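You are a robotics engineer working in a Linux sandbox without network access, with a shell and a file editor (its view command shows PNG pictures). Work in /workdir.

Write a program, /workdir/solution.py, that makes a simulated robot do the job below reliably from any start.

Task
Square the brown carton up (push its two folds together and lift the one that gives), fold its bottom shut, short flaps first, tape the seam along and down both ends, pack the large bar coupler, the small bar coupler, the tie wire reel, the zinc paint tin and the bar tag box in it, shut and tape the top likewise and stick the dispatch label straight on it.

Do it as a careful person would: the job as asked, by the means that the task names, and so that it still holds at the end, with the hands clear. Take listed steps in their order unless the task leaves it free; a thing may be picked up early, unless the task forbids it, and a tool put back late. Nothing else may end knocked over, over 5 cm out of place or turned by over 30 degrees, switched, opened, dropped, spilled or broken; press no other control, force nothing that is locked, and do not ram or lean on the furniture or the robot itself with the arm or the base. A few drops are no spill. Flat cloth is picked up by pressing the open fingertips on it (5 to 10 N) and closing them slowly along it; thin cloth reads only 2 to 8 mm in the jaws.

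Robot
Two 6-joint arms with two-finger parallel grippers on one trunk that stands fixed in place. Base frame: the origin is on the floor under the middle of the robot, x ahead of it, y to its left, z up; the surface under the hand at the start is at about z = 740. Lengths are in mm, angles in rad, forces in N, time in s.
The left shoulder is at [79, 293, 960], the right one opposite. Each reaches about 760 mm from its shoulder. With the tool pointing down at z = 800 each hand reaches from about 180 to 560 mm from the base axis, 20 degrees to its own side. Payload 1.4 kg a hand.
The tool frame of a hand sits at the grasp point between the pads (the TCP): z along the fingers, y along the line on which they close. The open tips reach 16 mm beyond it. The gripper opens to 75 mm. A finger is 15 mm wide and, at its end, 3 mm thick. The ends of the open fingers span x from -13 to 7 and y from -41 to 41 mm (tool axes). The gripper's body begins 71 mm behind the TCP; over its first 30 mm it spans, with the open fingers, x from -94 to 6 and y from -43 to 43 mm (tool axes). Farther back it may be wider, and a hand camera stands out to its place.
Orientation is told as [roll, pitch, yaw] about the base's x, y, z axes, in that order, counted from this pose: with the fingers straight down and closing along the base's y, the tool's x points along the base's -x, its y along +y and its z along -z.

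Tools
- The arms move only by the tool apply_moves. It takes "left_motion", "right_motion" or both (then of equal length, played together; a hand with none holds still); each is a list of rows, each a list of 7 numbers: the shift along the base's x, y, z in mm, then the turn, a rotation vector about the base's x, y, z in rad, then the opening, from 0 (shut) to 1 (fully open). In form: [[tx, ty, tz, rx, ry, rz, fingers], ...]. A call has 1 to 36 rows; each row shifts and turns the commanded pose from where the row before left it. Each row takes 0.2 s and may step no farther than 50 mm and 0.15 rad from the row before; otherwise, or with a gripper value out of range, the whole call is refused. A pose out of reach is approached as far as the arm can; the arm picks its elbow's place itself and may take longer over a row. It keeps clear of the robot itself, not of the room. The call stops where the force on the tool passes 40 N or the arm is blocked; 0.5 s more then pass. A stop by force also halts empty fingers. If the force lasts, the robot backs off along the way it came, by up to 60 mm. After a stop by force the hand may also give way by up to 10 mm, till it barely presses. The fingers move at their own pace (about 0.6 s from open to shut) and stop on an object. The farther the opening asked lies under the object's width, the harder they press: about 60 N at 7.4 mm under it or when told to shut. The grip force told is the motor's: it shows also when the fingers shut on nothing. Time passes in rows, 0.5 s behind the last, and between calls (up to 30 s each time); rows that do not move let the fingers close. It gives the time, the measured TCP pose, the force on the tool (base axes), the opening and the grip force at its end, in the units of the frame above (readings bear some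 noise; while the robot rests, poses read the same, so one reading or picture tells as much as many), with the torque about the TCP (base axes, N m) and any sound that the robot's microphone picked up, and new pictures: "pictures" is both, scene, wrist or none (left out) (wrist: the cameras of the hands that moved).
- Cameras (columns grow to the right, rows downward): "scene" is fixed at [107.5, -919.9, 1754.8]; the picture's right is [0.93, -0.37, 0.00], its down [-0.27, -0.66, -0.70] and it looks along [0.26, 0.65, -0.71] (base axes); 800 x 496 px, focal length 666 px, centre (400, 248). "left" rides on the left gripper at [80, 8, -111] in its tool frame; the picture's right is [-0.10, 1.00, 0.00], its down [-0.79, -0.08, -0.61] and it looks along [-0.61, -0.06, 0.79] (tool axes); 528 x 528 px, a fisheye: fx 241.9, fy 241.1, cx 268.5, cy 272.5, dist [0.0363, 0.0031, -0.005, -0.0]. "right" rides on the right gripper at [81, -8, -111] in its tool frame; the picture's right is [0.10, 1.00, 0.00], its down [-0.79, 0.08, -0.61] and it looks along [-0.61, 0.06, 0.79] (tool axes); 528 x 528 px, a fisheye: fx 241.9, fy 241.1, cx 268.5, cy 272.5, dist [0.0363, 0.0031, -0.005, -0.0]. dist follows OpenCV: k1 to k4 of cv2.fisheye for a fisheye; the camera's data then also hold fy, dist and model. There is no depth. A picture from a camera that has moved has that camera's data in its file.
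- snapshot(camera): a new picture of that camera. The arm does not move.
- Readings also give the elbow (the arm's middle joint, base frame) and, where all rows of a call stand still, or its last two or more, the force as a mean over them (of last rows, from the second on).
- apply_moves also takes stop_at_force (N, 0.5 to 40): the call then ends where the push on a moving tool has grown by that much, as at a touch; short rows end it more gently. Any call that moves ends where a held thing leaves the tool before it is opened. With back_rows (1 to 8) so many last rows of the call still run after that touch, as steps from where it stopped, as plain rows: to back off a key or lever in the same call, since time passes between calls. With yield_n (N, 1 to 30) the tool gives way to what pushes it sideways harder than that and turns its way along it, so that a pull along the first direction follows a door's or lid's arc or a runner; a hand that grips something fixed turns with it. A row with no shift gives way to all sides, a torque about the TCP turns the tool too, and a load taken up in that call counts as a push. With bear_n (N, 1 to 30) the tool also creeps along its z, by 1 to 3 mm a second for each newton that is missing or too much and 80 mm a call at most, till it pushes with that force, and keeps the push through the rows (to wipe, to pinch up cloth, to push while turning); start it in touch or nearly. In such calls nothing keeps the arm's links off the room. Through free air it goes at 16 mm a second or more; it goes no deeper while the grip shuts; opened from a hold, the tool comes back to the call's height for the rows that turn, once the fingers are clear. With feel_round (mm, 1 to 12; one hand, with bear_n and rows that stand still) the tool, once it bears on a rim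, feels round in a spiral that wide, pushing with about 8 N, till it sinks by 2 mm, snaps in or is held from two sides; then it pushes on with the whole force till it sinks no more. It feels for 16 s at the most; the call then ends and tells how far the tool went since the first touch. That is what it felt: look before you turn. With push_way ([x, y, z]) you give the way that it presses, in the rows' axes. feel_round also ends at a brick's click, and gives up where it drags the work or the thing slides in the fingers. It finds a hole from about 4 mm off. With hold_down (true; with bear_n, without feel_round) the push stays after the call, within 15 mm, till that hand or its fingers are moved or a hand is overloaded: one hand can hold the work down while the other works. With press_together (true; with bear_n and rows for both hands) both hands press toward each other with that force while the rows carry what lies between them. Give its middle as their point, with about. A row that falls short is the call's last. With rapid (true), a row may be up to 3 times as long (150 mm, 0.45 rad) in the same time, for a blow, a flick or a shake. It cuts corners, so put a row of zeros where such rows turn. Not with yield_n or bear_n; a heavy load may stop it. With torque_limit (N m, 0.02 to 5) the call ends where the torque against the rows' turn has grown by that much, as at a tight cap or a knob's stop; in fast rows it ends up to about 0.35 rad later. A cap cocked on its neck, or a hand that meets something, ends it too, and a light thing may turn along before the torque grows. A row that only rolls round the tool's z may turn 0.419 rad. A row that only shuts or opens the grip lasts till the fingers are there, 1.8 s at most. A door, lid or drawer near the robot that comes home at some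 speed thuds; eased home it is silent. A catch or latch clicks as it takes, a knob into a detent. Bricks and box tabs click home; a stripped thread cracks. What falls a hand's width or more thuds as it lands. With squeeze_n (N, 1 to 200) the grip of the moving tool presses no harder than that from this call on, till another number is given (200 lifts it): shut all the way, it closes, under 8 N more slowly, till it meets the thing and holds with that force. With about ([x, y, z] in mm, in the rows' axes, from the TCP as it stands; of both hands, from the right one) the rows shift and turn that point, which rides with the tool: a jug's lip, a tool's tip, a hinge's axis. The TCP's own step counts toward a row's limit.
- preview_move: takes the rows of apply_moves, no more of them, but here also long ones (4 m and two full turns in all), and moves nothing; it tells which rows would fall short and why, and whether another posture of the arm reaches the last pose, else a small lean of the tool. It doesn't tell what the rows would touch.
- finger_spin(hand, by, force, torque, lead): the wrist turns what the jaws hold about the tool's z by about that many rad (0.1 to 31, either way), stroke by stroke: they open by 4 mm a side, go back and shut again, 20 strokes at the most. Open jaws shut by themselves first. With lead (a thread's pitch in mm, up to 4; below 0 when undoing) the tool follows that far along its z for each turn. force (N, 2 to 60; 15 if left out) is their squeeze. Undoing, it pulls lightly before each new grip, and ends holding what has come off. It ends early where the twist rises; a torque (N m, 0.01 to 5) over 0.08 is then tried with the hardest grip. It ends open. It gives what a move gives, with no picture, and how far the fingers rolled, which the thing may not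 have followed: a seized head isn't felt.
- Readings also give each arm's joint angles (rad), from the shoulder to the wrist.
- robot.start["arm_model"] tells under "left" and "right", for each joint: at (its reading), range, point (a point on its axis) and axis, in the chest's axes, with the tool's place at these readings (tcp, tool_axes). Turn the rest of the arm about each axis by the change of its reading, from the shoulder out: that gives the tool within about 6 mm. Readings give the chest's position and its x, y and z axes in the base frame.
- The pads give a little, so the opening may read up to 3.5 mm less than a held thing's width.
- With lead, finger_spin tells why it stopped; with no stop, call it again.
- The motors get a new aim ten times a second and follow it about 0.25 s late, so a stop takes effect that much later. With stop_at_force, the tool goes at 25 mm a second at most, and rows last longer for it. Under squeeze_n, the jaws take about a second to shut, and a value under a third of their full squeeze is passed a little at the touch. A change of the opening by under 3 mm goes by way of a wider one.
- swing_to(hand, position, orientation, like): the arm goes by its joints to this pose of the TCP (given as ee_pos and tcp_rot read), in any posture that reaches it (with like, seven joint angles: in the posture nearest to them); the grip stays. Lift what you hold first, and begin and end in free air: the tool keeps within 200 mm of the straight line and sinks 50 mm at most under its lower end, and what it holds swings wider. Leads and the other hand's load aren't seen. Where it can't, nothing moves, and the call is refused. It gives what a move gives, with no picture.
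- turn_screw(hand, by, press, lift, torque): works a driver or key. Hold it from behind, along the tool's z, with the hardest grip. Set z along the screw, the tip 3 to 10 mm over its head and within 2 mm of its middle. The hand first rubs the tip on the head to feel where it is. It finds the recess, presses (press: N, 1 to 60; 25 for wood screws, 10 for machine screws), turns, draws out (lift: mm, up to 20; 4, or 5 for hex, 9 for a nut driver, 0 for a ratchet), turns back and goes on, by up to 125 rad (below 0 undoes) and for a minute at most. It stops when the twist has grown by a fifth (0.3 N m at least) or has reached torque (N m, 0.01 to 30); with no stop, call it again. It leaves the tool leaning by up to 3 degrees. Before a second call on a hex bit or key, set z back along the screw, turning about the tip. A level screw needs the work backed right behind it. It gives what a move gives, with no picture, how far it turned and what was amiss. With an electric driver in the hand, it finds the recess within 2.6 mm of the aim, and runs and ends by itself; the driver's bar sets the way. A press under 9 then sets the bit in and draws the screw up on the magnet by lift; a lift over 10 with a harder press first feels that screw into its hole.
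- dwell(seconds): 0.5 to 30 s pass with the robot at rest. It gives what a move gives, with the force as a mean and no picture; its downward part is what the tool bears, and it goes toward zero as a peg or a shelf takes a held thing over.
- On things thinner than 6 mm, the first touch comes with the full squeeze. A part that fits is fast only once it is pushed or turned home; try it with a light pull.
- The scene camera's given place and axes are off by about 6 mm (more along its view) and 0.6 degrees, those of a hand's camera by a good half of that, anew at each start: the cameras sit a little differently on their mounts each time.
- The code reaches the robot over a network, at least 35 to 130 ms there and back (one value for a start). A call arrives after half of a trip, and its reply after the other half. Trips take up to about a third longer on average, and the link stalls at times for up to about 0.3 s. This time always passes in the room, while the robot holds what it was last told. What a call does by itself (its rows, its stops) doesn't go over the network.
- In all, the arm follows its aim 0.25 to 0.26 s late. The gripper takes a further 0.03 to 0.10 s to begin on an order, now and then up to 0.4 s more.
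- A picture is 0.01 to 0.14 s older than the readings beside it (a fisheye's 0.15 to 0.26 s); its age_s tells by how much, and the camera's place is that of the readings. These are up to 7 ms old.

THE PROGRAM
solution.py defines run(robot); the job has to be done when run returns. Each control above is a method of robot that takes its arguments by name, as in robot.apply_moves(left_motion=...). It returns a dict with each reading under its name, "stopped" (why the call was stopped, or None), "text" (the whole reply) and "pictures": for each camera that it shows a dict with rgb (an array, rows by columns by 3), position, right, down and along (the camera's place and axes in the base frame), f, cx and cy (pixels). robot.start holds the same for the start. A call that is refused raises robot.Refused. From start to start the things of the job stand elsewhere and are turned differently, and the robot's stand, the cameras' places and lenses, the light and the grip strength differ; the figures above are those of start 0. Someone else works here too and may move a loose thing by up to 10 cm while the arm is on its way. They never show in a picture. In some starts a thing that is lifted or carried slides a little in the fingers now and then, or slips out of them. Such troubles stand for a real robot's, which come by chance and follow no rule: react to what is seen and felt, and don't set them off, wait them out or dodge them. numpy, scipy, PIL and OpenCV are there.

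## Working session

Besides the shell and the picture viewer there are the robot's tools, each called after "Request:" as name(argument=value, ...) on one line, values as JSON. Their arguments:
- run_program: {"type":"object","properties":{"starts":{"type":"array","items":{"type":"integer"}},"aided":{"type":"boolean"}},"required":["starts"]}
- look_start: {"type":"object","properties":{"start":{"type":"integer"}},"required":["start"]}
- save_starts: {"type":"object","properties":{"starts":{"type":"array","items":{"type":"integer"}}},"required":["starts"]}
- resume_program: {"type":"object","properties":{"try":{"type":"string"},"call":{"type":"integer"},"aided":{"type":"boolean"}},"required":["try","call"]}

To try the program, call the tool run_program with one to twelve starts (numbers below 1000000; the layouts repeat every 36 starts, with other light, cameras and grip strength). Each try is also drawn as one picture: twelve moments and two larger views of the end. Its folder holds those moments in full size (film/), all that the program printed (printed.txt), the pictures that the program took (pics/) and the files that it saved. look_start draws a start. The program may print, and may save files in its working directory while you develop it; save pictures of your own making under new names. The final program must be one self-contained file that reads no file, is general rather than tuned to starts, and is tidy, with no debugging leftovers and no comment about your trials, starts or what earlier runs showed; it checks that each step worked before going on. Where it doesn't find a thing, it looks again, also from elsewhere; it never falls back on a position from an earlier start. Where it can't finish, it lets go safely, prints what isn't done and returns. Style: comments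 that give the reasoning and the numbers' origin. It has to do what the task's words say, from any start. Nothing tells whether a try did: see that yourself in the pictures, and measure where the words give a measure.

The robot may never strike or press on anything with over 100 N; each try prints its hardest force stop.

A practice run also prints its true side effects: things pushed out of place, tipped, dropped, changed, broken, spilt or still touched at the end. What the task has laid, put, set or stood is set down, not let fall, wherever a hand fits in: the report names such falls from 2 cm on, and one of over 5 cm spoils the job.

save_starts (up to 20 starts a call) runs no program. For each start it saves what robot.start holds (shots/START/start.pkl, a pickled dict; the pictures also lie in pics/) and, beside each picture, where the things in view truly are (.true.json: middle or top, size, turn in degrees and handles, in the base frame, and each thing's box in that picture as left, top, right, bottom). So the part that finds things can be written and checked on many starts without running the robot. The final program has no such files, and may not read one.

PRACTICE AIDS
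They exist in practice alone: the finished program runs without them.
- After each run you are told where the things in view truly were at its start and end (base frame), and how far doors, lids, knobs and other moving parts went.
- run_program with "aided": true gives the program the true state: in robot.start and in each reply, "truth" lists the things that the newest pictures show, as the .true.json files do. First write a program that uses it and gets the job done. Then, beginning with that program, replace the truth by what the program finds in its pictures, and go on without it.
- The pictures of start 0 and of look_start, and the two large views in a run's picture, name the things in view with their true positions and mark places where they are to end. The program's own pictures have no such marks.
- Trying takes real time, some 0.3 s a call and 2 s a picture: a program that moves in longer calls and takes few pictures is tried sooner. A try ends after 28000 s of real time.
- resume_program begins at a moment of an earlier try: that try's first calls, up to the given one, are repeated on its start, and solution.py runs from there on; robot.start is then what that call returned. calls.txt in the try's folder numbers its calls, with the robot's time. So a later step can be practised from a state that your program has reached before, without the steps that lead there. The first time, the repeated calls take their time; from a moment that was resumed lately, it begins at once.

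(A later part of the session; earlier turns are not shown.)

Request:
run_program(starts=[55,1001,1034,1054,62,63,66,67,68,69,70,71], aided=true)

```text
start 55: the program ran to its end; ended at 889 s after 482 calls; force stops 0; side effects: none; picture: runs/097_start55/film.png
truly, at the start (base frame, mm): brown carton middle [443.0, -94.0, 742.0], turned -75.0 degrees; large bar coupler middle [462.0, 94.0, 756.0], turned 111.0 degrees; brown carton inside top [400.0, -106.0, 828.0], turned -75.0 degrees; small bar coupler middle [345.0, 95.0, 753.0], turned 173.0 degrees; tie wire reel middle [476.0, 176.0, 755.0], turned -2.0 degrees; zinc paint tin middle [376.0, 344.0, 760.0], turned 172.0 degrees; bar tag box middle [457.0, 269.0, 755.0], turned 99.0 degrees; dispatch label middle [568.0, 186.0, 815.0], turned -94.0 degrees; brown carton left bottom flap middle [347.0, -84.0, 749.0], turned to 0.0 degrees (shut 90.0, open 0.0); brown carton front bottom flap middle [352.0, -119.0, 742.0], turned to 0.0 degrees (shut 90.0, open 0.0); brown carton left wall middle [433.0, -60.0, 749.0], turned to 2.0 degrees (shut 90.0, open 0.0); brown carton back bottom flap middle [397.0, -283.0, 752.0], turned to 0.0 degrees (shut 90.0, open 0.0); brown carton left top flap middle [520.0, -36.0, 749.0], turned to 0.0 degrees (shut 90.0, open 0.0); brown carton front top flap middle [533.0, -69.0, 742.0], turned to 0.0 degrees (shut 90.0, open 0.0); brown carton back wall middle [488.0, -258.0, 752.0], turned to 178.0 degrees (shut 90.0, open 0.0); brown carton back top flap middle [578.0, -233.0, 752.0], turned to 0.0 degrees (shut 90.0, open 0.0)
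truly, at the end (base frame, mm): brown carton middle [343.0, -145.0, 876.0], turned -87.0 degrees; large bar coupler middle [375.0, 197.0, 756.0], turned 111.0 degrees; brown carton inside top [430.0, -140.0, 921.0], turned -87.0 degrees; small bar coupler middle [345.0, 95.0, 753.0], turned 173.0 degrees; tie wire reel middle [476.0, 176.0, 755.0], turned -2.0 degrees; bar tag box middle [457.0, 269.0, 755.0], turned 99.0 degrees; dispatch label middle [568.0, 186.0, 815.0], turned -94.0 degrees; brown carton right bottom flap middle [436.0, -221.0, 923.0], turned to 90.0 degrees (shut 90.0, open 0.0); brown carton front bottom flap middle [386.0, -142.0, 927.0], turned to 90.3 degrees (shut 90.0, open 0.0); brown carton back bottom flap middle [474.0, -143.0, 927.0], turned to 90.0 degrees (shut 90.0, open 0.0); brown carton right wall middle [437.0, -264.0, 876.0], turned to 88.1 degrees (shut 90.0, open 0.0); brown carton left bottom flap middle [424.0, -64.0, 923.0], turned to 90.0 degrees (shut 90.0, open 0.0); brown carton back wall middle [517.0, -140.0, 876.0], turned to 91.9 degrees (shut 90.0, open 0.0)
truly, parts that move: brown carton left bottom flap turns from 90 (shut) to 0 (open) degrees: 0 at the start, 0 to 163.1 on the way, 90 at the end; brown carton front bottom flap turns from 90 (shut) to 0 (open) degrees: 0 at the start, -3.5 to 90.3 on the way, 90.3 at the end; brown carton left wall turns from 90 (shut) to 0 (open) degrees: 2 at the start, 2 to 135 on the way, 88.1 at the end; brown carton back bottom flap turns from 90 (shut) to 0 (open) degrees: 0 at the start, -3.5 to 90.2 on the way, 90 at the end; brown carton left top flap turns from 90 (shut) to 0 (open) degrees: 0 at the start, 0 to 0 on the way, 0 at the end; brown carton front top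 flap turns from 90 (shut) to 0 (open) degrees: 0 at the start, 0 to 0.8 on the way, 0.8 at the end; brown carton back wall turns from 90 (shut) to 0 (open) degrees: 178 at the start, 45 to 178 on the way, 91.9 at the end; brown carton back top flap turns from 90 (shut) to 0 (open) degrees: 0 at the start, 0 to 0.8 on the way, 0.8 at the end

start 1001: the program ran to its end; ended at 755 s after 416 calls; force stops 0; side effects: none; picture: runs/097_start1001/film.png
truly, at the start (base frame, mm): brown carton middle [529.0, -210.0, 742.0], turned -68.0 degrees; large bar coupler middle [466.0, 48.0, 756.0], turned 42.0 degrees; brown carton inside top [487.0, -227.0, 828.0], turned -68.0 degrees; small bar coupler middle [410.0, 271.0, 753.0], turned -39.0 degrees; tie wire reel middle [377.0, -55.0, 755.0], turned -8.0 degrees; zinc paint tin middle [414.0, 167.0, 760.0], turned -91.0 degrees; bar tag box middle [537.0, 201.0, 755.0], turned 108.0 degrees; dispatch label middle [586.0, 14.0, 815.0], turned -94.0 degrees; brown carton left bottom flap middle [432.0, -211.0, 749.0], turned to 0.0 degrees (shut 90.0, open 0.0); brown carton front bottom flap middle [442.0, -245.0, 742.0], turned to 0.0 degrees (shut 90.0, open 0.0); brown carton left wall middle [516.0, -178.0, 749.0], turned to 2.0 degrees (shut 90.0, open 0.0); brown carton left top flap middle [599.0, -144.0, 749.0], turned to 0.0 degrees (shut 90.0, open 0.0); brown carton back bottom flap middle [505.0, -403.0, 752.0], turned to 0.0 degrees (shut 90.0, open 0.0); brown carton front top flap middle [616.0, -175.0, 742.0], turned to 0.0 degrees (shut 90.0, open 0.0); label feeder middle [612.0, 12.0, 777.0], turned -94.0 degrees
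truly, at the end (base frame, mm): brown carton middle [543.0, -145.0, 860.0], turned -82.0 degrees; large bar coupler middle [466.0, 48.0, 756.0], turned 42.0 degrees; brown carton inside top [484.0, -153.0, 783.0], turned -82.0 degrees; small bar coupler middle [410.0, 271.0, 753.0], turned -39.0 degrees; tie wire reel middle [488.0, 297.0, 755.0], turned 22.0 degrees; zinc paint tin middle [414.0, 167.0, 760.0], turned -91.0 degrees; bar tag box middle [537.0, 201.0, 755.0], turned 108.0 degrees; dispatch label middle [586.0, 14.0, 815.0], turned -94.0 degrees; brown carton right top flap middle [445.0, -284.0, 905.0], turned to 1.4 degrees (shut 90.0, open 0.0); brown carton front top flap middle [503.0, -150.0, 945.0], turned to 1.0 degrees (shut 90.0, open 0.0); brown carton back top flap middle [350.0, -179.0, 872.0], turned to 0.7 degrees (shut 90.0, open 0.0); brown carton left top flap middle [411.0, -45.0, 905.0], turned to 1.4 degrees (shut 90.0, open 0.0); brown carton right wall middle [483.0, -280.0, 824.0], turned to 87.7 degrees (shut 90.0, open 0.0)
truly, parts that move: brown carton left bottom flap turns from 90 (shut) to 0 (open) degrees: 0 at the start, 0 to 163.3 on the way, 90 at the end; brown carton front bottom flap turns from 90 (shut) to 0 (open) degrees: 0 at the start, -1.6 to 90.3 on the way, 90.2 at the end; brown carton left wall turns from 90 (shut) to 0 (open) degrees: 2 at the start, 2 to 135 on the way, 87.7 at the end; brown carton left top flap turns from 90 (shut) to 0 (open) degrees: 0 at the start, 0 to 6.2 on the way, 1.4 at the end; brown carton back bottom flap turns from 90 (shut) to 0 (open) degrees: 0 at the start, -1.7 to 90.3 on the way, 90.1 at the end; brown carton front top flap turns from 90 (shut) to 0 (open) degrees: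 0 at the start, 0 to 1.1 on the way, 1 at the end; brown carton back top flap turns from 90 (shut) to 0 (open) degrees: 0 at the start, 0 to 0.7 on the way, 0.7 at the end; brown carton back wall turns from 90 (shut) to 0 (open) degrees: 178 at the start, 45 to 178 on the way, 92.3 at the end

start 1034: the program ran to its end; ended at 977 s after 495 calls; force stops 0; side effects: none; picture: runs/097_start1034/film.png
truly, at the start (base frame, mm): brown carton middle [424.0, -188.0, 742.0], turned -61.0 degrees; large bar coupler middle [413.0, 114.0, 756.0], turned -143.0 degrees; brown carton inside top [385.0, -209.0, 828.0], turned -61.0 degrees; small bar coupler middle [419.0, 290.0, 753.0], turned 79.0 degrees; tie wire reel middle [336.0, 30.0, 755.0], turned -6.0 degrees; zinc paint tin middle [496.0, 162.0, 760.0], turned 161.0 degrees; bar tag box middle [591.0, 280.0, 755.0], turned 151.0 degrees; dispatch label middle [612.0, 106.0, 815.0], turned -85.0 degrees; brown carton left bottom flap middle [329.0, -201.0, 749.0], turned to 0.0 degrees (shut 90.0, open 0.0); brown carton front bottom flap middle [342.0, -233.0, 742.0], turned to 0.0 degrees (shut 90.0, open 0.0); brown carton left wall middle [407.0, -157.0, 749.0], turned to 2.0 degrees (shut 90.0, open 0.0); brown carton left top flap middle [486.0, -113.0, 749.0], turned to 0.0 degrees (shut 90.0, open 0.0); brown carton front top flap middle [506.0, -142.0, 742.0], turned to 0.0 degrees (shut 90.0, open 0.0); brown carton back bottom flap middle [425.0, -382.0, 752.0], turned to 0.0 degrees (shut 90.0, open 0.0); brown carton back wall middle [507.0, -336.0, 752.0], turned to 178.0 degrees (shut 90.0, open 0.0); brown carton back top flap middle [589.0, -290.0, 752.0], turned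 to 0.0 degrees (shut 90.0, open 0.0)
truly, at the end (base frame, mm): brown carton middle [544.0, -132.0, 792.0], turned -85.0 degrees; dispatch label middle [416.0, -145.0, 845.0], turned -176.0 degrees; brown carton right top flap middle [464.0, -218.0, 839.0], turned to 89.9 degrees (shut 90.0, open 0.0); brown carton back top flap middle [414.0, -144.0, 843.0], turned to 90.2 degrees (shut 90.0, open 0.0)
truly, parts that move: brown carton left bottom flap turns from 90 (shut) to 0 (open) degrees: 0 at the start, 0 to 164.1 on the way, 89.7 at the end; brown carton front bottom flap turns from 90 (shut) to 0 (open) degrees: 0 at the start, -1.5 to 90.3 on the way, 90 at the end; brown carton left wall turns from 90 (shut) to 0 (open) degrees: 2 at the start, 2 to 135 on the way, 89.3 at the end; brown carton left top flap turns from 90 (shut) to 0 (open) degrees: 0 at the start, 0 to 164.5 on the way, 89.9 at the end; brown carton front top flap turns from 90 (shut) to 0 (open) degrees: 0 at the start, -0.5 to 90.3 on the way, 90.1 at the end; brown carton back bottom flap turns from 90 (shut) to 0 (open) degrees: 0 at the start, 0 to 90.3 on the way, 90 at the end; brown carton back wall turns from 90 (shut) to 0 (open) degrees: 178 at the start, 45 to 178 on the way, 90.7 at the end; brown carton back top flap turns from 90 (shut) to 0 (open) degrees: 0 at the start, 0 to 90.3 on the way, 90.2 at the end

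start 1054: the program ran to its end; ended at 1101 s after 614 calls; force stops 0; side effects: none; picture: runs/097_start1054/film.png
truly, at the start (base frame, mm): brown carton middle [410.0, -95.0, 742.0], turned -90.0 degrees; large bar coupler middle [442.0, 321.0, 756.0], turned 174.0 degrees; brown carton inside top [365.0, -95.0, 828.0], turned -90.0 degrees; small bar coupler middle [438.0, 67.0, 753.0], turned 75.0 degrees; tie wire reel middle [411.0, 173.0, 755.0], turned -69.0 degrees; zinc paint tin middle [296.0, 297.0, 760.0], turned 149.0 degrees; bar tag box middle [525.0, 269.0, 755.0], turned 132.0 degrees; dispatch label middle [555.0, 120.0, 815.0], turned -90.0 degrees; brown carton left bottom flap middle [320.0, -60.0, 749.0], turned to 0.0 degrees (shut 90.0, open 0.0); brown carton front bottom flap middle [316.0, -95.0, 742.0], turned to 0.0 degrees (shut 90.0, open 0.0); brown carton left wall middle [410.0, -60.0, 749.0], turned to 2.0 degrees (shut 90.0, open 0.0); label feeder middle [581.0, 120.0, 777.0], turned -90.0 degrees; brown carton back bottom flap middle [316.0, -265.0, 752.0], turned to 0.0 degrees (shut 90.0, open 0.0); brown carton left top flap middle [500.0, -60.0, 749.0], turned to 0.0 degrees (shut 90.0, open 0.0); brown carton front top flap middle [504.0, -95.0, 742.0], turned to 0.0 degrees (shut 90.0, open 0.0); brown carton back wall middle [410.0, -265.0, 752.0], turned to 178.0 degrees (shut 90.0, open 0.0)
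truly, at the end (base frame, mm): brown carton middle [543.0, -119.0, 792.0], turned -82.0 degrees; dispatch label middle [555.0, 120.0, 815.0], turned -90.0 degrees; red tape gun middle [472.0, -100.0, 873.0], turned -79.0 degrees; brown carton right top flap middle [467.0, -209.0, 839.0], turned to 90.0 degrees (shut 90.0, open 0.0); brown carton back top flap middle [414.0, -137.0, 843.0], turned to 90.3 degrees (shut 90.0, open 0.0)
truly, parts that move: brown carton left bottom flap turns from 90 (shut) to 0 (open) degrees: 0 at the start, 0 to 163.4 on the way, 89.7 at the end; brown carton front bottom flap turns from 90 (shut) to 0 (open) degrees: 0 at the start, -4.8 to 90.3 on the way, 90 at the end; brown carton left wall turns from 90 (shut) to 0 (open) degrees: 2 at the start, 2 to 135 on the way, 89.5 at the end; brown carton back bottom flap turns from 90 (shut) to 0 (open) degrees: 0 at the start, -5 to 90.3 on the way, 90 at the end; brown carton left top flap turns from 90 (shut) to 0 (open) degrees: 0 at the start, -2.5 to 163.5 on the way, 90.1 at the end; brown carton front top flap turns from 90 (shut) to 0 (open) degrees: 0 at the start, 0 to 90.3 on the way, 90.3 at the end; brown carton back wall turns from 90 (shut) to 0 (open) degrees: 178 at the start, 45 to 178 on the way, 90.5 at the end; brown carton back top flap turns from 90 (shut) to 0 (open) degrees: 0 at the start, 0 to 90.3 on the way, 90.3 at the end

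start 62: the program ran to its end; ended at 1212 s after 651 calls; force stops 0; side effects: none; picture: runs/097_start62/film.png
truly, at the start (base frame, mm): brown carton middle [424.0, -188.0, 742.0], turned -61.0 degrees; large bar coupler middle [413.0, 114.0, 756.0], turned -143.0 degrees; brown carton inside top [385.0, -209.0, 828.0], turned -61.0 degrees; small bar coupler middle [419.0, 290.0, 753.0], turned 79.0 degrees; tie wire reel middle [336.0, 30.0, 755.0], turned -6.0 degrees; zinc paint tin middle [496.0, 162.0, 760.0], turned 161.0 degrees; bar tag box middle [591.0, 280.0, 755.0], turned 151.0 degrees; dispatch label middle [612.0, 106.0, 815.0], turned -85.0 degrees; brown carton left bottom flap middle [329.0, -201.0, 749.0], turned to 0.0 degrees (shut 90.0, open 0.0); brown carton left wall middle [407.0, -157.0, 749.0], turned to 2.0 degrees (shut 90.0, open 0.0); brown carton front bottom flap middle [342.0, -233.0, 742.0], turned to 0.0 degrees (shut 90.0, open 0.0); brown carton left top flap middle [486.0, -113.0, 749.0], turned to 0.0 degrees (shut 90.0, open 0.0); brown carton front top flap middle [506.0, -142.0, 742.0], turned to 0.0 degrees (shut 90.0, open 0.0); brown carton back bottom flap middle [425.0, -382.0, 752.0], turned to 0.0 degrees (shut 90.0, open 0.0); brown carton back wall middle [507.0, -336.0, 752.0], turned to 178.0 degrees (shut 90.0, open 0.0); brown carton back top flap middle [589.0, -290.0, 752.0], turned to 0.0 degrees (shut 90.0, open 0.0)
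truly, at the end (base frame, mm): brown carton middle [540.0, -135.0, 792.0], turned -84.0 degrees; dispatch label middle [413.0, -154.0, 845.0], turned -174.0 degrees; brown carton right top flap middle [462.0, -224.0, 839.0], turned to 89.9 degrees (shut 90.0, open 0.0); brown carton back top flap middle [410.0, -151.0, 843.0], turned to 90.2 degrees (shut 90.0, open 0.0)
truly, parts that move: brown carton left bottom flap turns from 90 (shut) to 0 (open) degrees: 0 at the start, 0 to 164.4 on the way, 89.7 at the end; brown carton left wall turns from 90 (shut) to 0 (open) degrees: 2 at the start, 2 to 134.3 on the way, 89.4 at the end; brown carton front bottom flap turns from 90 (shut) to 0 (open) degrees: 0 at the start, -1.7 to 90.3 on the way, 90 at the end; brown carton left top flap turns from 90 (shut) to 0 (open) degrees: 0 at the start, 0 to 164.3 on the way, 89.9 at the end; brown carton front top flap turns from 90 (shut) to 0 (open) degrees: 0 at the start, -0.4 to 90.3 on the way, 90.1 at the end; brown carton back bottom flap turns from 90 (shut) to 0 (open) degrees: 0 at the start, 0 to 90.3 on the way, 90 at the end; brown carton back wall turns from 90 (shut) to 0 (open) degrees: 178 at the start, 45.7 to 178 on the way, 90.6 at the end; brown carton back top flap turns from 90 (shut) to 0 (open) degrees: 0 at the start, -0.1 to 90.3 on the way, 90.2 at the end

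start 63: the program ran to its end; ended at 866 s after 531 calls; force stops 1, the hardest at 40 N; side effects: none; picture: runs/097_start63/film.png
truly, at the start (base frame, mm): brown carton middle [510.0, 5.0, 742.0], turned -90.0 degrees; large bar coupler middle [508.0, 304.0, 756.0], turned 3.0 degrees; brown carton inside top [465.0, 5.0, 828.0], turned -90.0 degrees; small bar coupler middle [502.0, 407.0, 753.0], turned 52.0 degrees; tie wire reel middle [510.0, 205.0, 755.0], turned -90.0 degrees; zinc paint tin middle [401.0, 370.0, 760.0], turned -153.0 degrees; bar tag box middle [638.0, 380.0, 755.0], turned 177.0 degrees; dispatch label middle [655.0, 220.0, 815.0], turned -90.0 degrees; brown carton front bottom flap middle [416.0, 5.0, 742.0], turned to 0.0 degrees (shut 90.0, open 0.0); brown carton left bottom flap middle [420.0, 40.0, 749.0], turned to 0.0 degrees (shut 90.0, open 0.0); brown carton back bottom flap middle [416.0, -165.0, 752.0], turned to 0.0 degrees (shut 90.0, open 0.0); brown carton left wall middle [510.0, 40.0, 749.0], turned to 2.0 degrees (shut 90.0, open 0.0); brown carton back wall middle [510.0, -165.0, 752.0], turned to 178.0 degrees (shut 90.0, open 0.0); label feeder middle [681.0, 220.0, 777.0], turned -90.0 degrees; brown carton left top flap middle [600.0, 40.0, 749.0], turned to 0.0 degrees (shut 90.0, open 0.0); brown carton front top flap middle [604.0, 5.0, 742.0], turned to 0.0 degrees (shut 90.0, open 0.0)
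truly, at the end (base frame, mm): brown carton middle [564.0, -145.0, 792.0], turned -91.0 degrees; brown carton inside top [477.0, -143.0, 748.0], turned -91.0 degrees; small bar coupler middle [510.0, -121.0, 759.0], turned -176.0 degrees; tie wire reel middle [528.0, -184.0, 762.0], turned -175.0 degrees; zinc paint tin middle [463.0, -186.0, 767.0], turned 142.0 degrees; bar tag box middle [450.0, -114.0, 761.0], turned -95.0 degrees; dispatch label middle [655.0, 220.0, 815.0], turned -90.0 degrees; brown carton back top flap middle [419.0, -141.0, 876.0], turned to 41.0 degrees (shut 90.0, open 0.0); brown carton right top flap middle [476.0, -221.0, 842.0], turned to 86.3 degrees (shut 90.0, open 0.0); brown carton front top flap middle [539.0, -144.0, 878.0], turned to 34.8 degrees (shut 90.0, open 0.0)
truly, parts that move: brown carton front bottom flap turns from 90 (shut) to 0 (open) degrees: 0 at the start, -2.4 to 90.3 on the way, 90 at the end; brown carton left bottom flap turns from 90 (shut) to 0 (open) degrees: 0 at the start, 0 to 164.2 on the way, 89.7 at the end; brown carton back bottom flap turns from 90 (shut) to 0 (open) degrees: 0 at the start, -0.1 to 90.3 on the way, 90 at the end; brown carton left wall turns from 90 (shut) to 0 (open) degrees: 2 at the start, 2 to 134.8 on the way, 90.3 at the end; brown carton back wall turns from 90 (shut) to 0 (open) degrees: 178 at the start, 45.2 to 178 on the way, 89.7 at the end; brown carton left top flap turns from 90 (shut) to 0 (open) degrees: 0 at the start, -8.1 to 135.2 on the way, 86.9 at the end; brown carton front top flap turns from 90 (shut) to 0 (open) degrees: 0 at the start, 0 to 82.7 on the way, 34.8 at the end; brown carton right bottom flap turns from 90 (shut) to 0 (open) degrees: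 -0 at the start, -0 to 166.3 on the way, 89.7 at the end

start 66: the program ran to its end; ended at 1025 s after 538 calls; force stops 0; side effects: none; picture: runs/097_start66/film.png
truly, at the start (base frame, mm): brown carton middle [442.0, -193.0, 742.0], turned -92.0 degrees; large bar coupler middle [346.0, 283.0, 756.0], turned -117.0 degrees; brown carton inside top [398.0, -191.0, 828.0], turned -92.0 degrees; small bar coupler middle [326.0, 168.0, 753.0], turned 104.0 degrees; tie wire reel middle [412.0, 61.0, 755.0], turned 107.0 degrees; zinc paint tin middle [527.0, 118.0, 760.0], turned -159.0 degrees; bar tag box middle [453.0, 240.0, 755.0], turned 22.0 degrees; dispatch label middle [646.0, 74.0, 815.0], turned -103.0 degrees; brown carton left bottom flap middle [354.0, -154.0, 749.0], turned to 0.0 degrees (shut 90.0, open 0.0); brown carton front bottom flap middle [349.0, -189.0, 742.0], turned to 0.0 degrees (shut 90.0, open 0.0); brown carton left wall middle [444.0, -158.0, 749.0], turned to 2.0 degrees (shut 90.0, open 0.0); brown carton back bottom flap middle [342.0, -359.0, 752.0], turned to 0.0 degrees (shut 90.0, open 0.0); brown carton left top flap middle [534.0, -161.0, 749.0], turned to 0.0 degrees (shut 90.0, open 0.0); brown carton front top flap middle [536.0, -196.0, 742.0], turned to 0.0 degrees (shut 90.0, open 0.0); brown carton back wall middle [436.0, -363.0, 752.0], turned to 178.0 degrees (shut 90.0, open 0.0); brown carton back top flap middle [530.0, -366.0, 752.0], turned to 0.0 degrees (shut 90.0, open 0.0)
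truly, at the end (base frame, mm): brown carton middle [539.0, -127.0, 792.0], turned -85.0 degrees; dispatch label middle [407.0, -143.0, 845.0], turned -174.0 degrees; brown carton right top flap middle [459.0, -214.0, 839.0], turned to 89.9 degrees (shut 90.0, open 0.0); brown carton back top flap middle [409.0, -140.0, 843.0], turned to 90.1 degrees (shut 90.0, open 0.0); brown carton front top flap middle [496.0, -131.0, 843.0], turned to 90.0 degrees (shut 90.0, open 0.0)
truly, parts that move: brown carton left bottom flap turns from 90 (shut) to 0 (open) degrees: 0 at the start, 0 to 162.4 on the way, 89.7 at the end; brown carton front bottom flap turns from 90 (shut) to 0 (open) degrees: 0 at the start, -5.3 to 90.3 on the way, 90 at the end; brown carton left wall turns from 90 (shut) to 0 (open) degrees: 2 at the start, 2 to 135 on the way, 89.5 at the end; brown carton back bottom flap turns from 90 (shut) to 0 (open) degrees: 0 at the start, -6.3 to 90.3 on the way, 90 at the end; brown carton left top flap turns from 90 (shut) to 0 (open) degrees: 0 at the start, 0 to 164.2 on the way, 89.9 at the end; brown carton front top flap turns from 90 (shut) to 0 (open) degrees: 0 at the start, -0.3 to 90.3 on the way, 90 at the end; brown carton back wall turns from 90 (shut) to 0 (open) degrees: 178 at the start, 45 to 178 on the way, 90.5 at the end; brown carton back top flap turns from 90 (shut) to 0 (open) degrees: 0 at the start, -0.1 to 90.3 on the way, 90.1 at the end

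start 67: the program ran to its end; ended at 1184 s after 584 calls; force stops 0; side effects: none; picture: runs/097_start67/film.png
truly, at the start (base frame, mm): brown carton middle [510.0, -10.0, 742.0], turned -74.0 degrees; large bar coupler middle [332.0, 313.0, 756.0], turned 113.0 degrees; brown carton inside top [467.0, -22.0, 828.0], turned -74.0 degrees; small bar coupler middle [422.0, 301.0, 753.0], turned 36.0 degrees; tie wire reel middle [423.0, 410.0, 755.0], turned -87.0 degrees; zinc paint tin middle [515.0, 441.0, 760.0], turned 19.0 degrees; bar tag box middle [463.0, 189.0, 755.0], turned -104.0 degrees; dispatch label middle [590.0, 243.0, 815.0], turned -87.0 degrees; brown carton left bottom flap middle [414.0, -1.0, 749.0], turned to 0.0 degrees (shut 90.0, open 0.0); brown carton front bottom flap middle [419.0, -36.0, 742.0], turned to 0.0 degrees (shut 90.0, open 0.0); brown carton left wall middle [500.0, 23.0, 749.0], turned to 2.0 degrees (shut 90.0, open 0.0); brown carton back bottom flap middle [465.0, -199.0, 752.0], turned to 0.0 degrees (shut 90.0, open 0.0); brown carton left top flap middle [587.0, 48.0, 749.0], turned to 0.0 degrees (shut 90.0, open 0.0); brown carton back wall middle [555.0, -174.0, 752.0], turned to 178.0 degrees (shut 90.0, open 0.0); brown carton front top flap middle [600.0, 15.0, 742.0], turned to 0.0 degrees (shut 90.0, open 0.0)
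truly, at the end (base frame, mm): brown carton middle [535.0, -131.0, 792.0], turned -84.0 degrees; dispatch label middle [409.0, -145.0, 845.0], turned -175.0 degrees; brown carton right top flap middle [457.0, -219.0, 839.0], turned to 89.9 degrees (shut 90.0, open 0.0); brown carton back top flap middle [405.0, -145.0, 843.0], turned to 90.2 degrees (shut 90.0, open 0.0)
truly, parts that move: brown carton left bottom flap turns from 90 (shut) to 0 (open) degrees: 0 at the start, 0 to 163.5 on the way, 89.7 at the end; brown carton front bottom flap turns from 90 (shut) to 0 (open) degrees: 0 at the start, -4.5 to 90.3 on the way, 90 at the end; brown carton left wall turns from 90 (shut) to 0 (open) degrees: 2 at the start, 2 to 133.7 on the way, 89.8 at the end; brown carton back bottom flap turns from 90 (shut) to 0 (open) degrees: 0 at the start, -4.7 to 90.3 on the way, 90 at the end; brown carton left top flap turns from 90 (shut) to 0 (open) degrees: 0 at the start, 0 to 164.3 on the way, 89.9 at the end; brown carton back wall turns from 90 (shut) to 0 (open) degrees: 178 at the start, 46.3 to 178 on the way, 90.2 at the end; brown carton front top flap turns from 90 (shut) to 0 (open) degrees: 0 at the start, -0.5 to 90.3 on the way, 90.1 at the end; brown carton right bottom flap turns from 90 (shut) to 0 (open) degrees: -0 at the start, -0 to 165.1 on the way, 89.7 at the end

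start 68: the program ran to its end; ended at 701 s after 434 calls; force stops 0; side effects: none; picture: runs/097_start68/film.png
truly, at the start (base frame, mm): brown carton middle [347.0, -67.0, 742.0], turned -58.0 degrees; large bar coupler middle [263.0, 195.0, 756.0], turned 112.0 degrees; brown carton inside top [309.0, -90.0, 828.0], turned -58.0 degrees; small bar coupler middle [361.0, 141.0, 753.0], turned -83.0 degrees; tie wire reel middle [448.0, 210.0, 755.0], turned 38.0 degrees; zinc paint tin middle [333.0, 336.0, 760.0], turned -60.0 degrees; bar tag box middle [520.0, 325.0, 755.0], turned -84.0 degrees; dispatch label middle [548.0, 205.0, 815.0], turned -89.0 degrees; brown carton left wall middle [329.0, -37.0, 749.0], turned to 2.0 degrees (shut 90.0, open 0.0); brown carton left bottom flap middle [252.0, -84.0, 749.0], turned to 0.0 degrees (shut 90.0, open 0.0); brown carton front bottom flap middle [267.0, -116.0, 742.0], turned to 0.0 degrees (shut 90.0, open 0.0); brown carton left top flap middle [405.0, 11.0, 749.0], turned to 0.0 degrees (shut 90.0, open 0.0); brown carton front top flap middle [427.0, -17.0, 742.0], turned to 0.0 degrees (shut 90.0, open 0.0); brown carton back wall middle [437.0, -211.0, 752.0], turned to 178.0 degrees (shut 90.0, open 0.0); brown carton back bottom flap middle [357.0, -260.0, 752.0], turned to 0.0 degrees (shut 90.0, open 0.0); brown carton back top flap middle [516.0, -162.0, 752.0], turned to 0.0 degrees (shut 90.0, open 0.0)
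truly, at the end (base frame, mm): brown carton middle [549.0, -117.0, 792.0], turned -82.0 degrees; large bar coupler middle [263.0, 195.0, 756.0], turned 112.0 degrees; brown carton inside top [463.0, -129.0, 748.0], turned -82.0 degrees; small bar coupler middle [366.0, 204.0, 753.0], turned -83.0 degrees; tie wire reel middle [448.0, 210.0, 755.0], turned 38.0 degrees; zinc paint tin middle [333.0, 336.0, 760.0], turned -60.0 degrees; bar tag box middle [520.0, 325.0, 755.0], turned -84.0 degrees; dispatch label middle [548.0, 205.0, 815.0], turned -89.0 degrees; brown carton right top flap middle [480.0, -251.0, 882.0], turned to 1.5 degrees (shut 90.0, open 0.0); brown carton back top flap middle [378.0, -146.0, 886.0], turned to 0.6 degrees (shut 90.0, open 0.0); brown carton front top flap middle [548.0, -117.0, 886.0], turned to 1.1 degrees (shut 90.0, open 0.0)
truly, parts that move: brown carton left wall turns from 90 (shut) to 0 (open) degrees: 2 at the start, 2 to 134.6 on the way, 88.1 at the end; brown carton left bottom flap turns from 90 (shut) to 0 (open) degrees: 0 at the start, 0 to 163 on the way, 90 at the end; brown carton front bottom flap turns from 90 (shut) to 0 (open) degrees: 0 at the start, -3.6 to 90.3 on the way, 90.2 at the end; brown carton left top flap turns from 90 (shut) to 0 (open) degrees: 0 at the start, 0 to 5.1 on the way, 1.4 at the end; brown carton front top flap turns from 90 (shut) to 0 (open) degrees: 0 at the start, -0.5 to 1.3 on the way, 1.1 at the end; brown carton back wall turns from 90 (shut) to 0 (open) degrees: 178 at the start, 45.4 to 178 on the way, 91.9 at the end; brown carton back bottom flap turns from 90 (shut) to 0 (open) degrees: 0 at the start, -3.4 to 90.3 on the way, 90 at the end; brown carton back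 top flap turns from 90 (shut) to 0 (open) degrees: 0 at the start, 0 to 1.6 on the way, 0.6 at the end

start 69: the program ran to its end; ended at 1164 s after 586 calls; force stops 0; side effects: none; picture: runs/097_start69/film.png
truly, at the start (base frame, mm): brown carton middle [327.0, -67.0, 742.0], turned -83.0 degrees; large bar coupler middle [426.0, 397.0, 756.0], turned -31.0 degrees; brown carton inside top [282.0, -72.0, 828.0], turned -83.0 degrees; small bar coupler middle [594.0, 301.0, 753.0], turned -57.0 degrees; tie wire reel middle [444.0, 238.0, 755.0], turned -151.0 degrees; zinc paint tin middle [322.0, 359.0, 760.0], turned -50.0 degrees; bar tag box middle [341.0, 163.0, 755.0], turned -8.0 degrees; dispatch label middle [557.0, 164.0, 815.0], turned -111.0 degrees; brown carton left bottom flap middle [233.0, -43.0, 749.0], turned to 0.0 degrees (shut 90.0, open 0.0); brown carton left wall middle [322.0, -32.0, 749.0], turned to 2.0 degrees (shut 90.0, open 0.0); brown carton front bottom flap middle [234.0, -78.0, 742.0], turned to 0.0 degrees (shut 90.0, open 0.0); brown carton left top flap middle [412.0, -21.0, 749.0], turned to 0.0 degrees (shut 90.0, open 0.0); brown carton front top flap middle [420.0, -55.0, 742.0], turned to 0.0 degrees (shut 90.0, open 0.0); brown carton back bottom flap middle [255.0, -247.0, 752.0], turned to 0.0 degrees (shut 90.0, open 0.0); brown carton back wall middle [348.0, -235.0, 752.0], turned to 178.0 degrees (shut 90.0, open 0.0); brown carton back top flap middle [441.0, -224.0, 752.0], turned to 0.0 degrees (shut 90.0, open 0.0)
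truly, at the end (base frame, mm): brown carton middle [530.0, -128.0, 792.0], turned -82.0 degrees; dispatch label middle [402.0, -147.0, 845.0], turned -172.0 degrees; brown carton right top flap middle [455.0, -218.0, 839.0], turned to 89.9 degrees (shut 90.0, open 0.0); brown carton back top flap middle [401.0, -147.0, 843.0], turned to 90.2 degrees (shut 90.0, open 0.0)
truly, parts that move: brown carton left bottom flap turns from 90 (shut) to 0 (open) degrees: 0 at the start, 0 to 163 on the way, 89.7 at the end; brown carton left wall turns from 90 (shut) to 0 (open) degrees: 2 at the start, 2 to 134.1 on the way, 89.5 at the end; brown carton front bottom flap turns from 90 (shut) to 0 (open) degrees: 0 at the start, -3.5 to 90.3 on the way, 90 at the end; brown carton left top flap turns from 90 (shut) to 0 (open) degrees: 0 at the start, 0 to 163.1 on the way, 89.9 at the end; brown carton front top flap turns from 90 (shut) to 0 (open) degrees: 0 at the start, 0 to 90.4 on the way, 90.2 at the end; brown carton back bottom flap turns from 90 (shut) to 0 (open) degrees: 0 at the start, -2.6 to 90.2 on the way, 90 at the end; brown carton back wall turns from 90 (shut) to 0 (open) degrees: 178 at the start, 45.9 to 178 on the way, 90.5 at the end; brown carton back top flap turns from 90 (shut) to 0 (open) degrees: 0 at the start, 0 to 90.3 on the way, 90.2 at the end

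start 70: the program ran to its end; ended at 1110 s after 584 calls; force stops 0; side effects: none; picture: runs/097_start70/film.png
truly, at the start (base frame, mm): brown carton middle [460.0, 5.0, 742.0], turned -90.0 degrees; large bar coupler middle [442.0, 289.0, 756.0], turned 78.0 degrees; brown carton inside top [415.0, 5.0, 828.0], turned -90.0 degrees; small bar coupler middle [358.0, 170.0, 753.0], turned -20.0 degrees; tie wire reel middle [460.0, 205.0, 755.0], turned -90.0 degrees; zinc paint tin middle [416.0, 371.0, 760.0], turned 47.0 degrees; bar tag box middle [529.0, 401.0, 755.0], turned 134.0 degrees; dispatch label middle [605.0, 220.0, 815.0], turned -90.0 degrees; brown carton front bottom flap middle [366.0, 5.0, 742.0], turned to 0.0 degrees (shut 90.0, open 0.0); brown carton left bottom flap middle [370.0, 40.0, 749.0], turned to 0.0 degrees (shut 90.0, open 0.0); brown carton back bottom flap middle [366.0, -165.0, 752.0], turned to 0.0 degrees (shut 90.0, open 0.0); brown carton left wall middle [460.0, 40.0, 749.0], turned to 2.0 degrees (shut 90.0, open 0.0); brown carton back wall middle [460.0, -165.0, 752.0], turned to 178.0 degrees (shut 90.0, open 0.0); brown carton left top flap middle [550.0, 40.0, 749.0], turned to 0.0 degrees (shut 90.0, open 0.0); brown carton front top flap middle [554.0, 5.0, 742.0], turned to 0.0 degrees (shut 90.0, open 0.0); brown carton back top flap middle [554.0, -165.0, 752.0], turned to 0.0 degrees (shut 90.0, open 0.0)
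truly, at the end (base frame, mm): brown carton middle [540.0, -132.0, 792.0], turned -84.0 degrees; dispatch label middle [605.0, 220.0, 815.0], turned -90.0 degrees; red tape gun middle [478.0, -187.0, 874.0], turned -86.0 degrees; brown carton right top flap middle [462.0, -220.0, 839.0], turned to 90.0 degrees (shut 90.0, open 0.0); brown carton back top flap middle [410.0, -148.0, 843.0], turned to 90.3 degrees (shut 90.0, open 0.0)
truly, parts that move: brown carton front bottom flap turns from 90 (shut) to 0 (open) degrees: 0 at the start, 0 to 90.3 on the way, 90 at the end; brown carton left bottom flap turns from 90 (shut) to 0 (open) degrees: 0 at the start, 0 to 163.7 on the way, 89.7 at the end; brown carton back bottom flap turns from 90 (shut) to 0 (open) degrees: 0 at the start, -0.1 to 90.3 on the way, 90 at the end; brown carton left wall turns from 90 (shut) to 0 (open) degrees: 2 at the start, 2 to 133.7 on the way, 89.4 at the end; brown carton back wall turns from 90 (shut) to 0 (open) degrees: 178 at the start, 46.3 to 178 on the way, 90.6 at the end; brown carton left top flap turns from 90 (shut) to 0 (open) degrees: 0 at the start, 0 to 163.4 on the way, 90 at the end; brown carton front top flap turns from 90 (shut) to 0 (open) degrees: 0 at the start, -0.1 to 90.3 on the way, 90.2 at the end; brown carton back top flap turns from 90 (shut) to 0 (open) degrees: 0 at the start, 0 to 90.3 on the way, 90.3 at the end

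start 71: the program ran to its end; ended at 1166 s after 615 calls; force stops 0; side effects: none; picture: runs/097_start71/film.png
truly, at the start (base frame, mm): brown carton middle [448.0, -3.0, 742.0], turned -84.0 degrees; large bar coupler middle [343.0, 280.0, 756.0], turned 127.0 degrees; brown carton inside top [404.0, -7.0, 828.0], turned -84.0 degrees; small bar coupler middle [525.0, 170.0, 753.0], turned -6.0 degrees; tie wire reel middle [444.0, 195.0, 755.0], turned 132.0 degrees; zinc paint tin middle [420.0, 415.0, 760.0], turned 123.0 degrees; bar tag box middle [609.0, 403.0, 755.0], turned -131.0 degrees; dispatch label middle [604.0, 231.0, 815.0], turned -91.0 degrees; brown carton left bottom flap middle [355.0, 23.0, 749.0], turned to 0.0 degrees (shut 90.0, open 0.0); brown carton front bottom flap middle [355.0, -13.0, 742.0], turned to 0.0 degrees (shut 90.0, open 0.0); brown carton left wall middle [445.0, 32.0, 749.0], turned to 2.0 degrees (shut 90.0, open 0.0); brown carton back bottom flap middle [373.0, -182.0, 752.0], turned to 0.0 degrees (shut 90.0, open 0.0); brown carton back wall middle [467.0, -171.0, 752.0], turned to 178.0 degrees (shut 90.0, open 0.0); brown carton left top flap middle [534.0, 42.0, 749.0], turned to 0.0 degrees (shut 90.0, open 0.0); brown carton front top flap middle [542.0, 8.0, 742.0], turned to 0.0 degrees (shut 90.0, open 0.0); label feeder middle [630.0, 230.0, 777.0], turned -91.0 degrees
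truly, at the end (base frame, mm): brown carton middle [547.0, -128.0, 792.0], turned -83.0 degrees; dispatch label middle [415.0, -148.0, 845.0], turned -173.0 degrees; brown carton right top flap middle [470.0, -217.0, 839.0], turned to 89.9 degrees (shut 90.0, open 0.0); brown carton back top flap middle [418.0, -145.0, 843.0], turned to 90.2 degrees (shut 90.0, open 0.0)
truly, parts that move: brown carton left bottom flap turns from 90 (shut) to 0 (open) degrees: 0 at the start, 0 to 163.1 on the way, 89.7 at the end; brown carton front bottom flap turns from 90 (shut) to 0 (open) degrees: 0 at the start, -1.5 to 90.3 on the way, 90 at the end; brown carton left wall turns from 90 (shut) to 0 (open) degrees: 2 at the start, 2 to 135 on the way, 89.4 at the end; brown carton back bottom flap turns from 90 (shut) to 0 (open) degrees: 0 at the start, -0.6 to 90.3 on the way, 90 at the end; brown carton back wall turns from 90 (shut) to 0 (open) degrees: 178 at the start, 45 to 178 on the way, 90.6 at the end; brown carton left top flap turns from 90 (shut) to 0 (open) degrees: 0 at the start, 0 to 163.7 on the way, 89.9 at the end; brown carton front top flap turns from 90 (shut) to 0 (open) degrees: 0 at the start, 0 to 90.4 on the way, 90.1 at the end; brown carton back top flap turns from 90 (shut) to 0 (open) degrees: 0 at the start, 0 to 90.3 on the way, 90.2 at the end
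```

```bash
cd /workdir; for d in runs/097_*; do echo "## $d"; grep -E "SETBACK|GAVE|ALL DONE|HOOK|Error" $d/out.txt | cut -c1-210 | head -12; done
```

```text
## runs/097_start1001
SETBACK 264 the carton does not look as it should ['turn_over:2210', 'tip_over:2187', 'carry:2141', 'locate_carton:1747']
SETBACK 286 the carton does not look as it should ['recover:3302', 'locate_carton:1747']
SETBACK 307 the carton does not look as it should ['recover:3302', 'locate_carton:1747']
SETBACK 328 the carton does not look as it should ['recover:3302', 'locate_carton:1747']
SETBACK 349 the carton does not look as it should ['recover:3302', 'locate_carton:1747']
SETBACK 370 the carton does not look as it should ['recover:3302', 'locate_carton:1747']
SETBACK 390 the carton does not look as it should ['recover:3302', 'locate_carton:1747']
SETBACK 411 the carton does not look as it should ['recover:3302', 'locate_carton:1747']
GAVE UP turn the carton over
## runs/097_start1034
ALL DONE
## runs/097_start1054
SETBACK 139 the gun has turned in the fingers ['tape:2753', 'run_gun:2715', 'check_gun:2643']
HOOK drop gun 1
SETBACK 464 the tape gun has slipped out of the fingers ['tape:2755', 'carry_back:3454', 'carry_back:2747', 'move:3452', 'grip:846', 'send:794', 'heed:811']
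SETBACK 486 the carton does not look as it should ['recover:3302', 'locate_carton:1747']
SETBACK 506 the carton does not look as it should ['recover:3302', 'locate_carton:1747']
SETBACK 527 the carton does not look as it should ['recover:3302', 'locate_carton:1747']
SETBACK 547 the carton does not look as it should ['recover:3302', 'locate_carton:1747']
SETBACK 568 the carton does not look as it should ['recover:3302', 'locate_carton:1747']
SETBACK 589 the carton does not look as it should ['recover:3302', 'locate_carton:1747']
SETBACK 609 the carton does not look as it should ['recover:3302', 'locate_carton:1747']
GAVE UP tape the top
## runs/097_start55
SETBACK 164 the tape gun has slipped out of the fingers ['tape:2756', 'return_gun:2665', 'lay_gun:2655', 'travel:948', 'follow:971', '_play2:3389', 'play:768', 'send:794', 'heed:811']
SETBACK 219 the fingers have missed the tape gun ['tape:2756', 'return_gun:2664', 'fetch_gun:2592', 'take:1805', 'grasp:854']
SETBACK 269 the fingers have missed the tape gun ['tape:2756', 'return_gun:2664', 'fetch_gun:2592', 'take:1805', 'grasp:854']
SETBACK 322 the tape gun is not to be seen ['tape:2756', 'return_gun:2664', 'fetch_gun:2585', 'topple_gun:2572', 'shove:1853', 'find_fallen:1646', 'locate:1633']
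SETBACK 358 the tape gun is not to be seen ['recover:3304', 'find_fallen:1646', 'locate:1633']
SETBACK 394 the tape gun is not to be seen ['recover:3304', 'find_fallen:1646', 'locate:1633']
SETBACK 429 the tape gun is not to be seen ['recover:3304', 'find_fallen:1646', 'locate:1633']
SETBACK 476 the tape gun is not to be seen ['recover:3304', 'find_fallen:1646', 'locate:1633']
GAVE UP tape the bottom
## runs/097_start62
SETBACK 245 the small bar coupler has slipped out of the fingers ['pack:3065', 'take_up:2998', 'pass_on:2983', 'shift:2876', 'fetch:2833', 'take:1807', '_move2:3396', 'move:840', '_play2:3389', 'play:768', 'sen
SETBACK 276 the fingers have missed the small bar coupler ['pack:3065', 'take_up:2998', 'pass_on:2983', 'shift:2876', 'fetch:2833', 'take:1805', 'grasp:854']
HOOK drop gun 0
SETBACK 496 the tape gun has slipped out of the fingers ['tape:2755', 'carry_back:3454', 'carry_back:2747', 'move:3452', 'grip:846', 'send:794', 'heed:811']
SETBACK 533 the tape gun is not to be seen ['recover:3304', 'find_fallen:1646', 'locate:1633']
SETBACK 556 a finger has come down on the tape gun ['tape:2756', 'return_gun:2667', 'move_gun:2553', 'move_gun:2558', 'take:1804']
ALL DONE
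## runs/097_start63
SETBACK 298 a finger has come down on the tie wire reel ['pack:3065', 'take_up:2999', 'fetch:2833', 'take:1804']
SETBACK 386 stopped in row 1 (left hand): the force on the tool passed its limit at 40 N (the readings are from after the stop); the commanded pose is now the measured one ['pack:3065', 'take_up:2998', 'pass_on
SETBACK 460 the left hand has no room (-252 mm at best) ['tape:2753', 'run_gun:2706', 'crease_long_flaps:2363', 'flatten_long_flap:2292', 'line_up:1770', 'best:734']
SETBACK 472 the left hand has no room (-259 mm at best) ['tape:2753', 'run_gun:2706', 'crease_long_flaps:2363', 'flatten_long_flap:2292', 'line_up:1770', 'best:734']
SETBACK 481 the left hand has no room (-257 mm at best) ['tape:2753', 'run_gun:2706', 'crease_long_flaps:2363', 'flatten_long_flap:2292', 'line_up:1770', 'best:734']
SETBACK 490 the left hand has no room (-252 mm at best) ['tape:2753', 'run_gun:2706', 'crease_long_flaps:2363', 'flatten_long_flap:2292', 'line_up:1770', 'best:734']
SETBACK 499 the left hand has no room (-256 mm at best) ['tape:2753', 'run_gun:2706', 'crease_long_flaps:2363', 'flatten_long_flap:2292', 'line_up:1770', 'best:734']
SETBACK 508 the left hand has no room (-257 mm at best) ['tape:2753', 'run_gun:2706', 'crease_long_flaps:2363', 'flatten_long_flap:2292', 'line_up:1770', 'best:734']
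SETBACK 517 the left hand has no room (-258 mm at best) ['tape:2753', 'run_gun:2706', 'crease_long_flaps:2363', 'flatten_long_flap:2292', 'line_up:1770', 'best:734']
SETBACK 526 the left hand has no room (-260 mm at best) ['tape:2753', 'run_gun:2706', 'crease_long_flaps:2363', 'flatten_long_flap:2292', 'line_up:1770', 'best:734']
GAVE UP tape the top
## runs/097_start66
HOOK drop gun 2
SETBACK 459 the tape gun has slipped out of the fingers ['tape:2755', 'carry_back:3454', 'carry_back:2747', 'move:3452', 'grip:846', 'send:794', 'heed:811']
ALL DONE
## runs/097_start67
SETBACK 76 the corners sprang back to 2 degrees ['square_up:2052']
HOOK drop gun 2
SETBACK 501 the tape gun has slipped out of the fingers ['tape:2755', 'carry_back:3454', 'carry_back:2747', 'move:3452', 'grip:846', 'send:794', 'heed:811']
ALL DONE
## runs/097_start68
SETBACK 71 a fingertip slipped off its fold ['square_up:2030', 'unfold:2004']
SETBACK 244 a finger has come down on the large bar coupler ['pack:3065', 'take_up:2999', 'fetch:2833', 'take:1804']
SETBACK 272 right hand out of reach, approached as far as the arm can: row 1 (row 1: the arm would meet the robot's body; short by 9.0 mm and 0.0 rad) ['pack:3065', 'take_up:2999', 'fetch:2833', 'take:1802', 'l
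SETBACK 298 the right hand has no room (-11 mm at best) ['pack:3065', 'take_up:2999', 'fetch:2829', 'line_up:1770', 'best:734']
SETBACK 316 right hand out of reach, approached as far as the arm can: row 1 (row 1: the arm would meet the robot's body; short by 8.0 mm and 0.0 rad) ['pack:3065', 'take_up:2999', 'fetch:2833', 'take:1802', 'l
SETBACK 345 a finger has come down on the large bar coupler ['pack:3065', 'take_up:2999', 'fetch:2833', 'take:1804']
SETBACK 372 a finger has come down on the large bar coupler ['pack:3065', 'take_up:2999', 'fetch:2833', 'take:1804']
SETBACK 400 a finger has come down on the large bar coupler ['pack:3065', 'take_up:2999', 'fetch:2833', 'take:1804']
SETBACK 427 a finger has come down on the large bar coupler ['pack:3065', 'take_up:2999', 'fetch:2833', 'take:1804']
GAVE UP pack the large bar coupler
## runs/097_start69
SETBACK 16 the views of the carton do not agree ['survey:1753', 'calibrate:1491']
SETBACK 68 a fingertip slipped off its fold ['square_up:2030', 'unfold:2004']
HOOK drop gun 2
SETBACK 463 the tape gun has slipped out of the fingers ['tape:2755', 'carry_back:3454', 'carry_back:2747', 'move:3452', 'grip:846', 'send:794', 'heed:811']
SETBACK 485 the carton does not look as it should ['recover:3302', 'locate_carton:1747']
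SETBACK 505 the carton does not look as it should ['recover:3302', 'locate_carton:1747']
ALL DONE
## runs/097_start70
HOOK drop gun 2
SETBACK 434 the tape gun has slipped out of the fingers ['tape:2755', 'carry_back:3454', 'carry_back:2747', 'move:3452', 'grip:846', 'send:794', 'heed:811']
SETBACK 456 the carton does not look as it should ['recover:3302', 'locate_carton:1747']
SETBACK 476 the carton does not look as it should ['recover:3302', 'locate_carton:1747']
SETBACK 497 the carton does not look as it should ['recover:3302', 'locate_carton:1747']
SETBACK 518 the carton does not look as it should ['recover:3302', 'locate_carton:1747']
SETBACK 538 the carton does not look as it should ['recover:3302', 'locate_carton:1747']
SETBACK 558 the carton does not look as it should ['recover:3302', 'locate_carton:1747']
SETBACK 579 the carton does not look as it should ['recover:3302', 'locate_carton:1747']
GAVE UP tape the top
## runs/097_start71
SETBACK 273 the tie wire reel has slipped out of the fingers ['pack:3065', 'take_up:2999', 'fetch:2833', 'take:1807', '_move2:3396', 'move:840', '_play2:3389', 'play:768', 'send:794', 'heed:811']
SETBACK 322 the zinc paint tin has slipped out of the fingers ['pack:3065', 'take_up:2998', 'pass_on:2983', 'shift:2880', 'travel:948', 'follow:971', '_play2:3389', 'play:768', 'send:794', 'heed:811']
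SETBACK 352 the zinc paint tin has slipped out of the fingers ['pack:3065', 'take_up:2998', 'pass_on:2983', 'shift:2880', 'travel:948', 'follow:971', '_play2:3389', 'play:768', 'send:794', 'heed:811']
SETBACK 383 the zinc paint tin has slipped out of the fingers ['pack:3065', 'take_up:2998', 'pass_on:2983', 'shift:2876', 'fetch:2833', 'take:1807', '_move2:3396', 'move:840', '_play2:3389', 'play:768', 'send:7
HOOK drop gun 0
SETBACK 536 the tape gun has slipped out of the fingers ['tape:2755', 'carry_back:3454', 'carry_back:2747', 'move:3452', 'grip:846', 'send:794', 'heed:811']
ALL DONE
```

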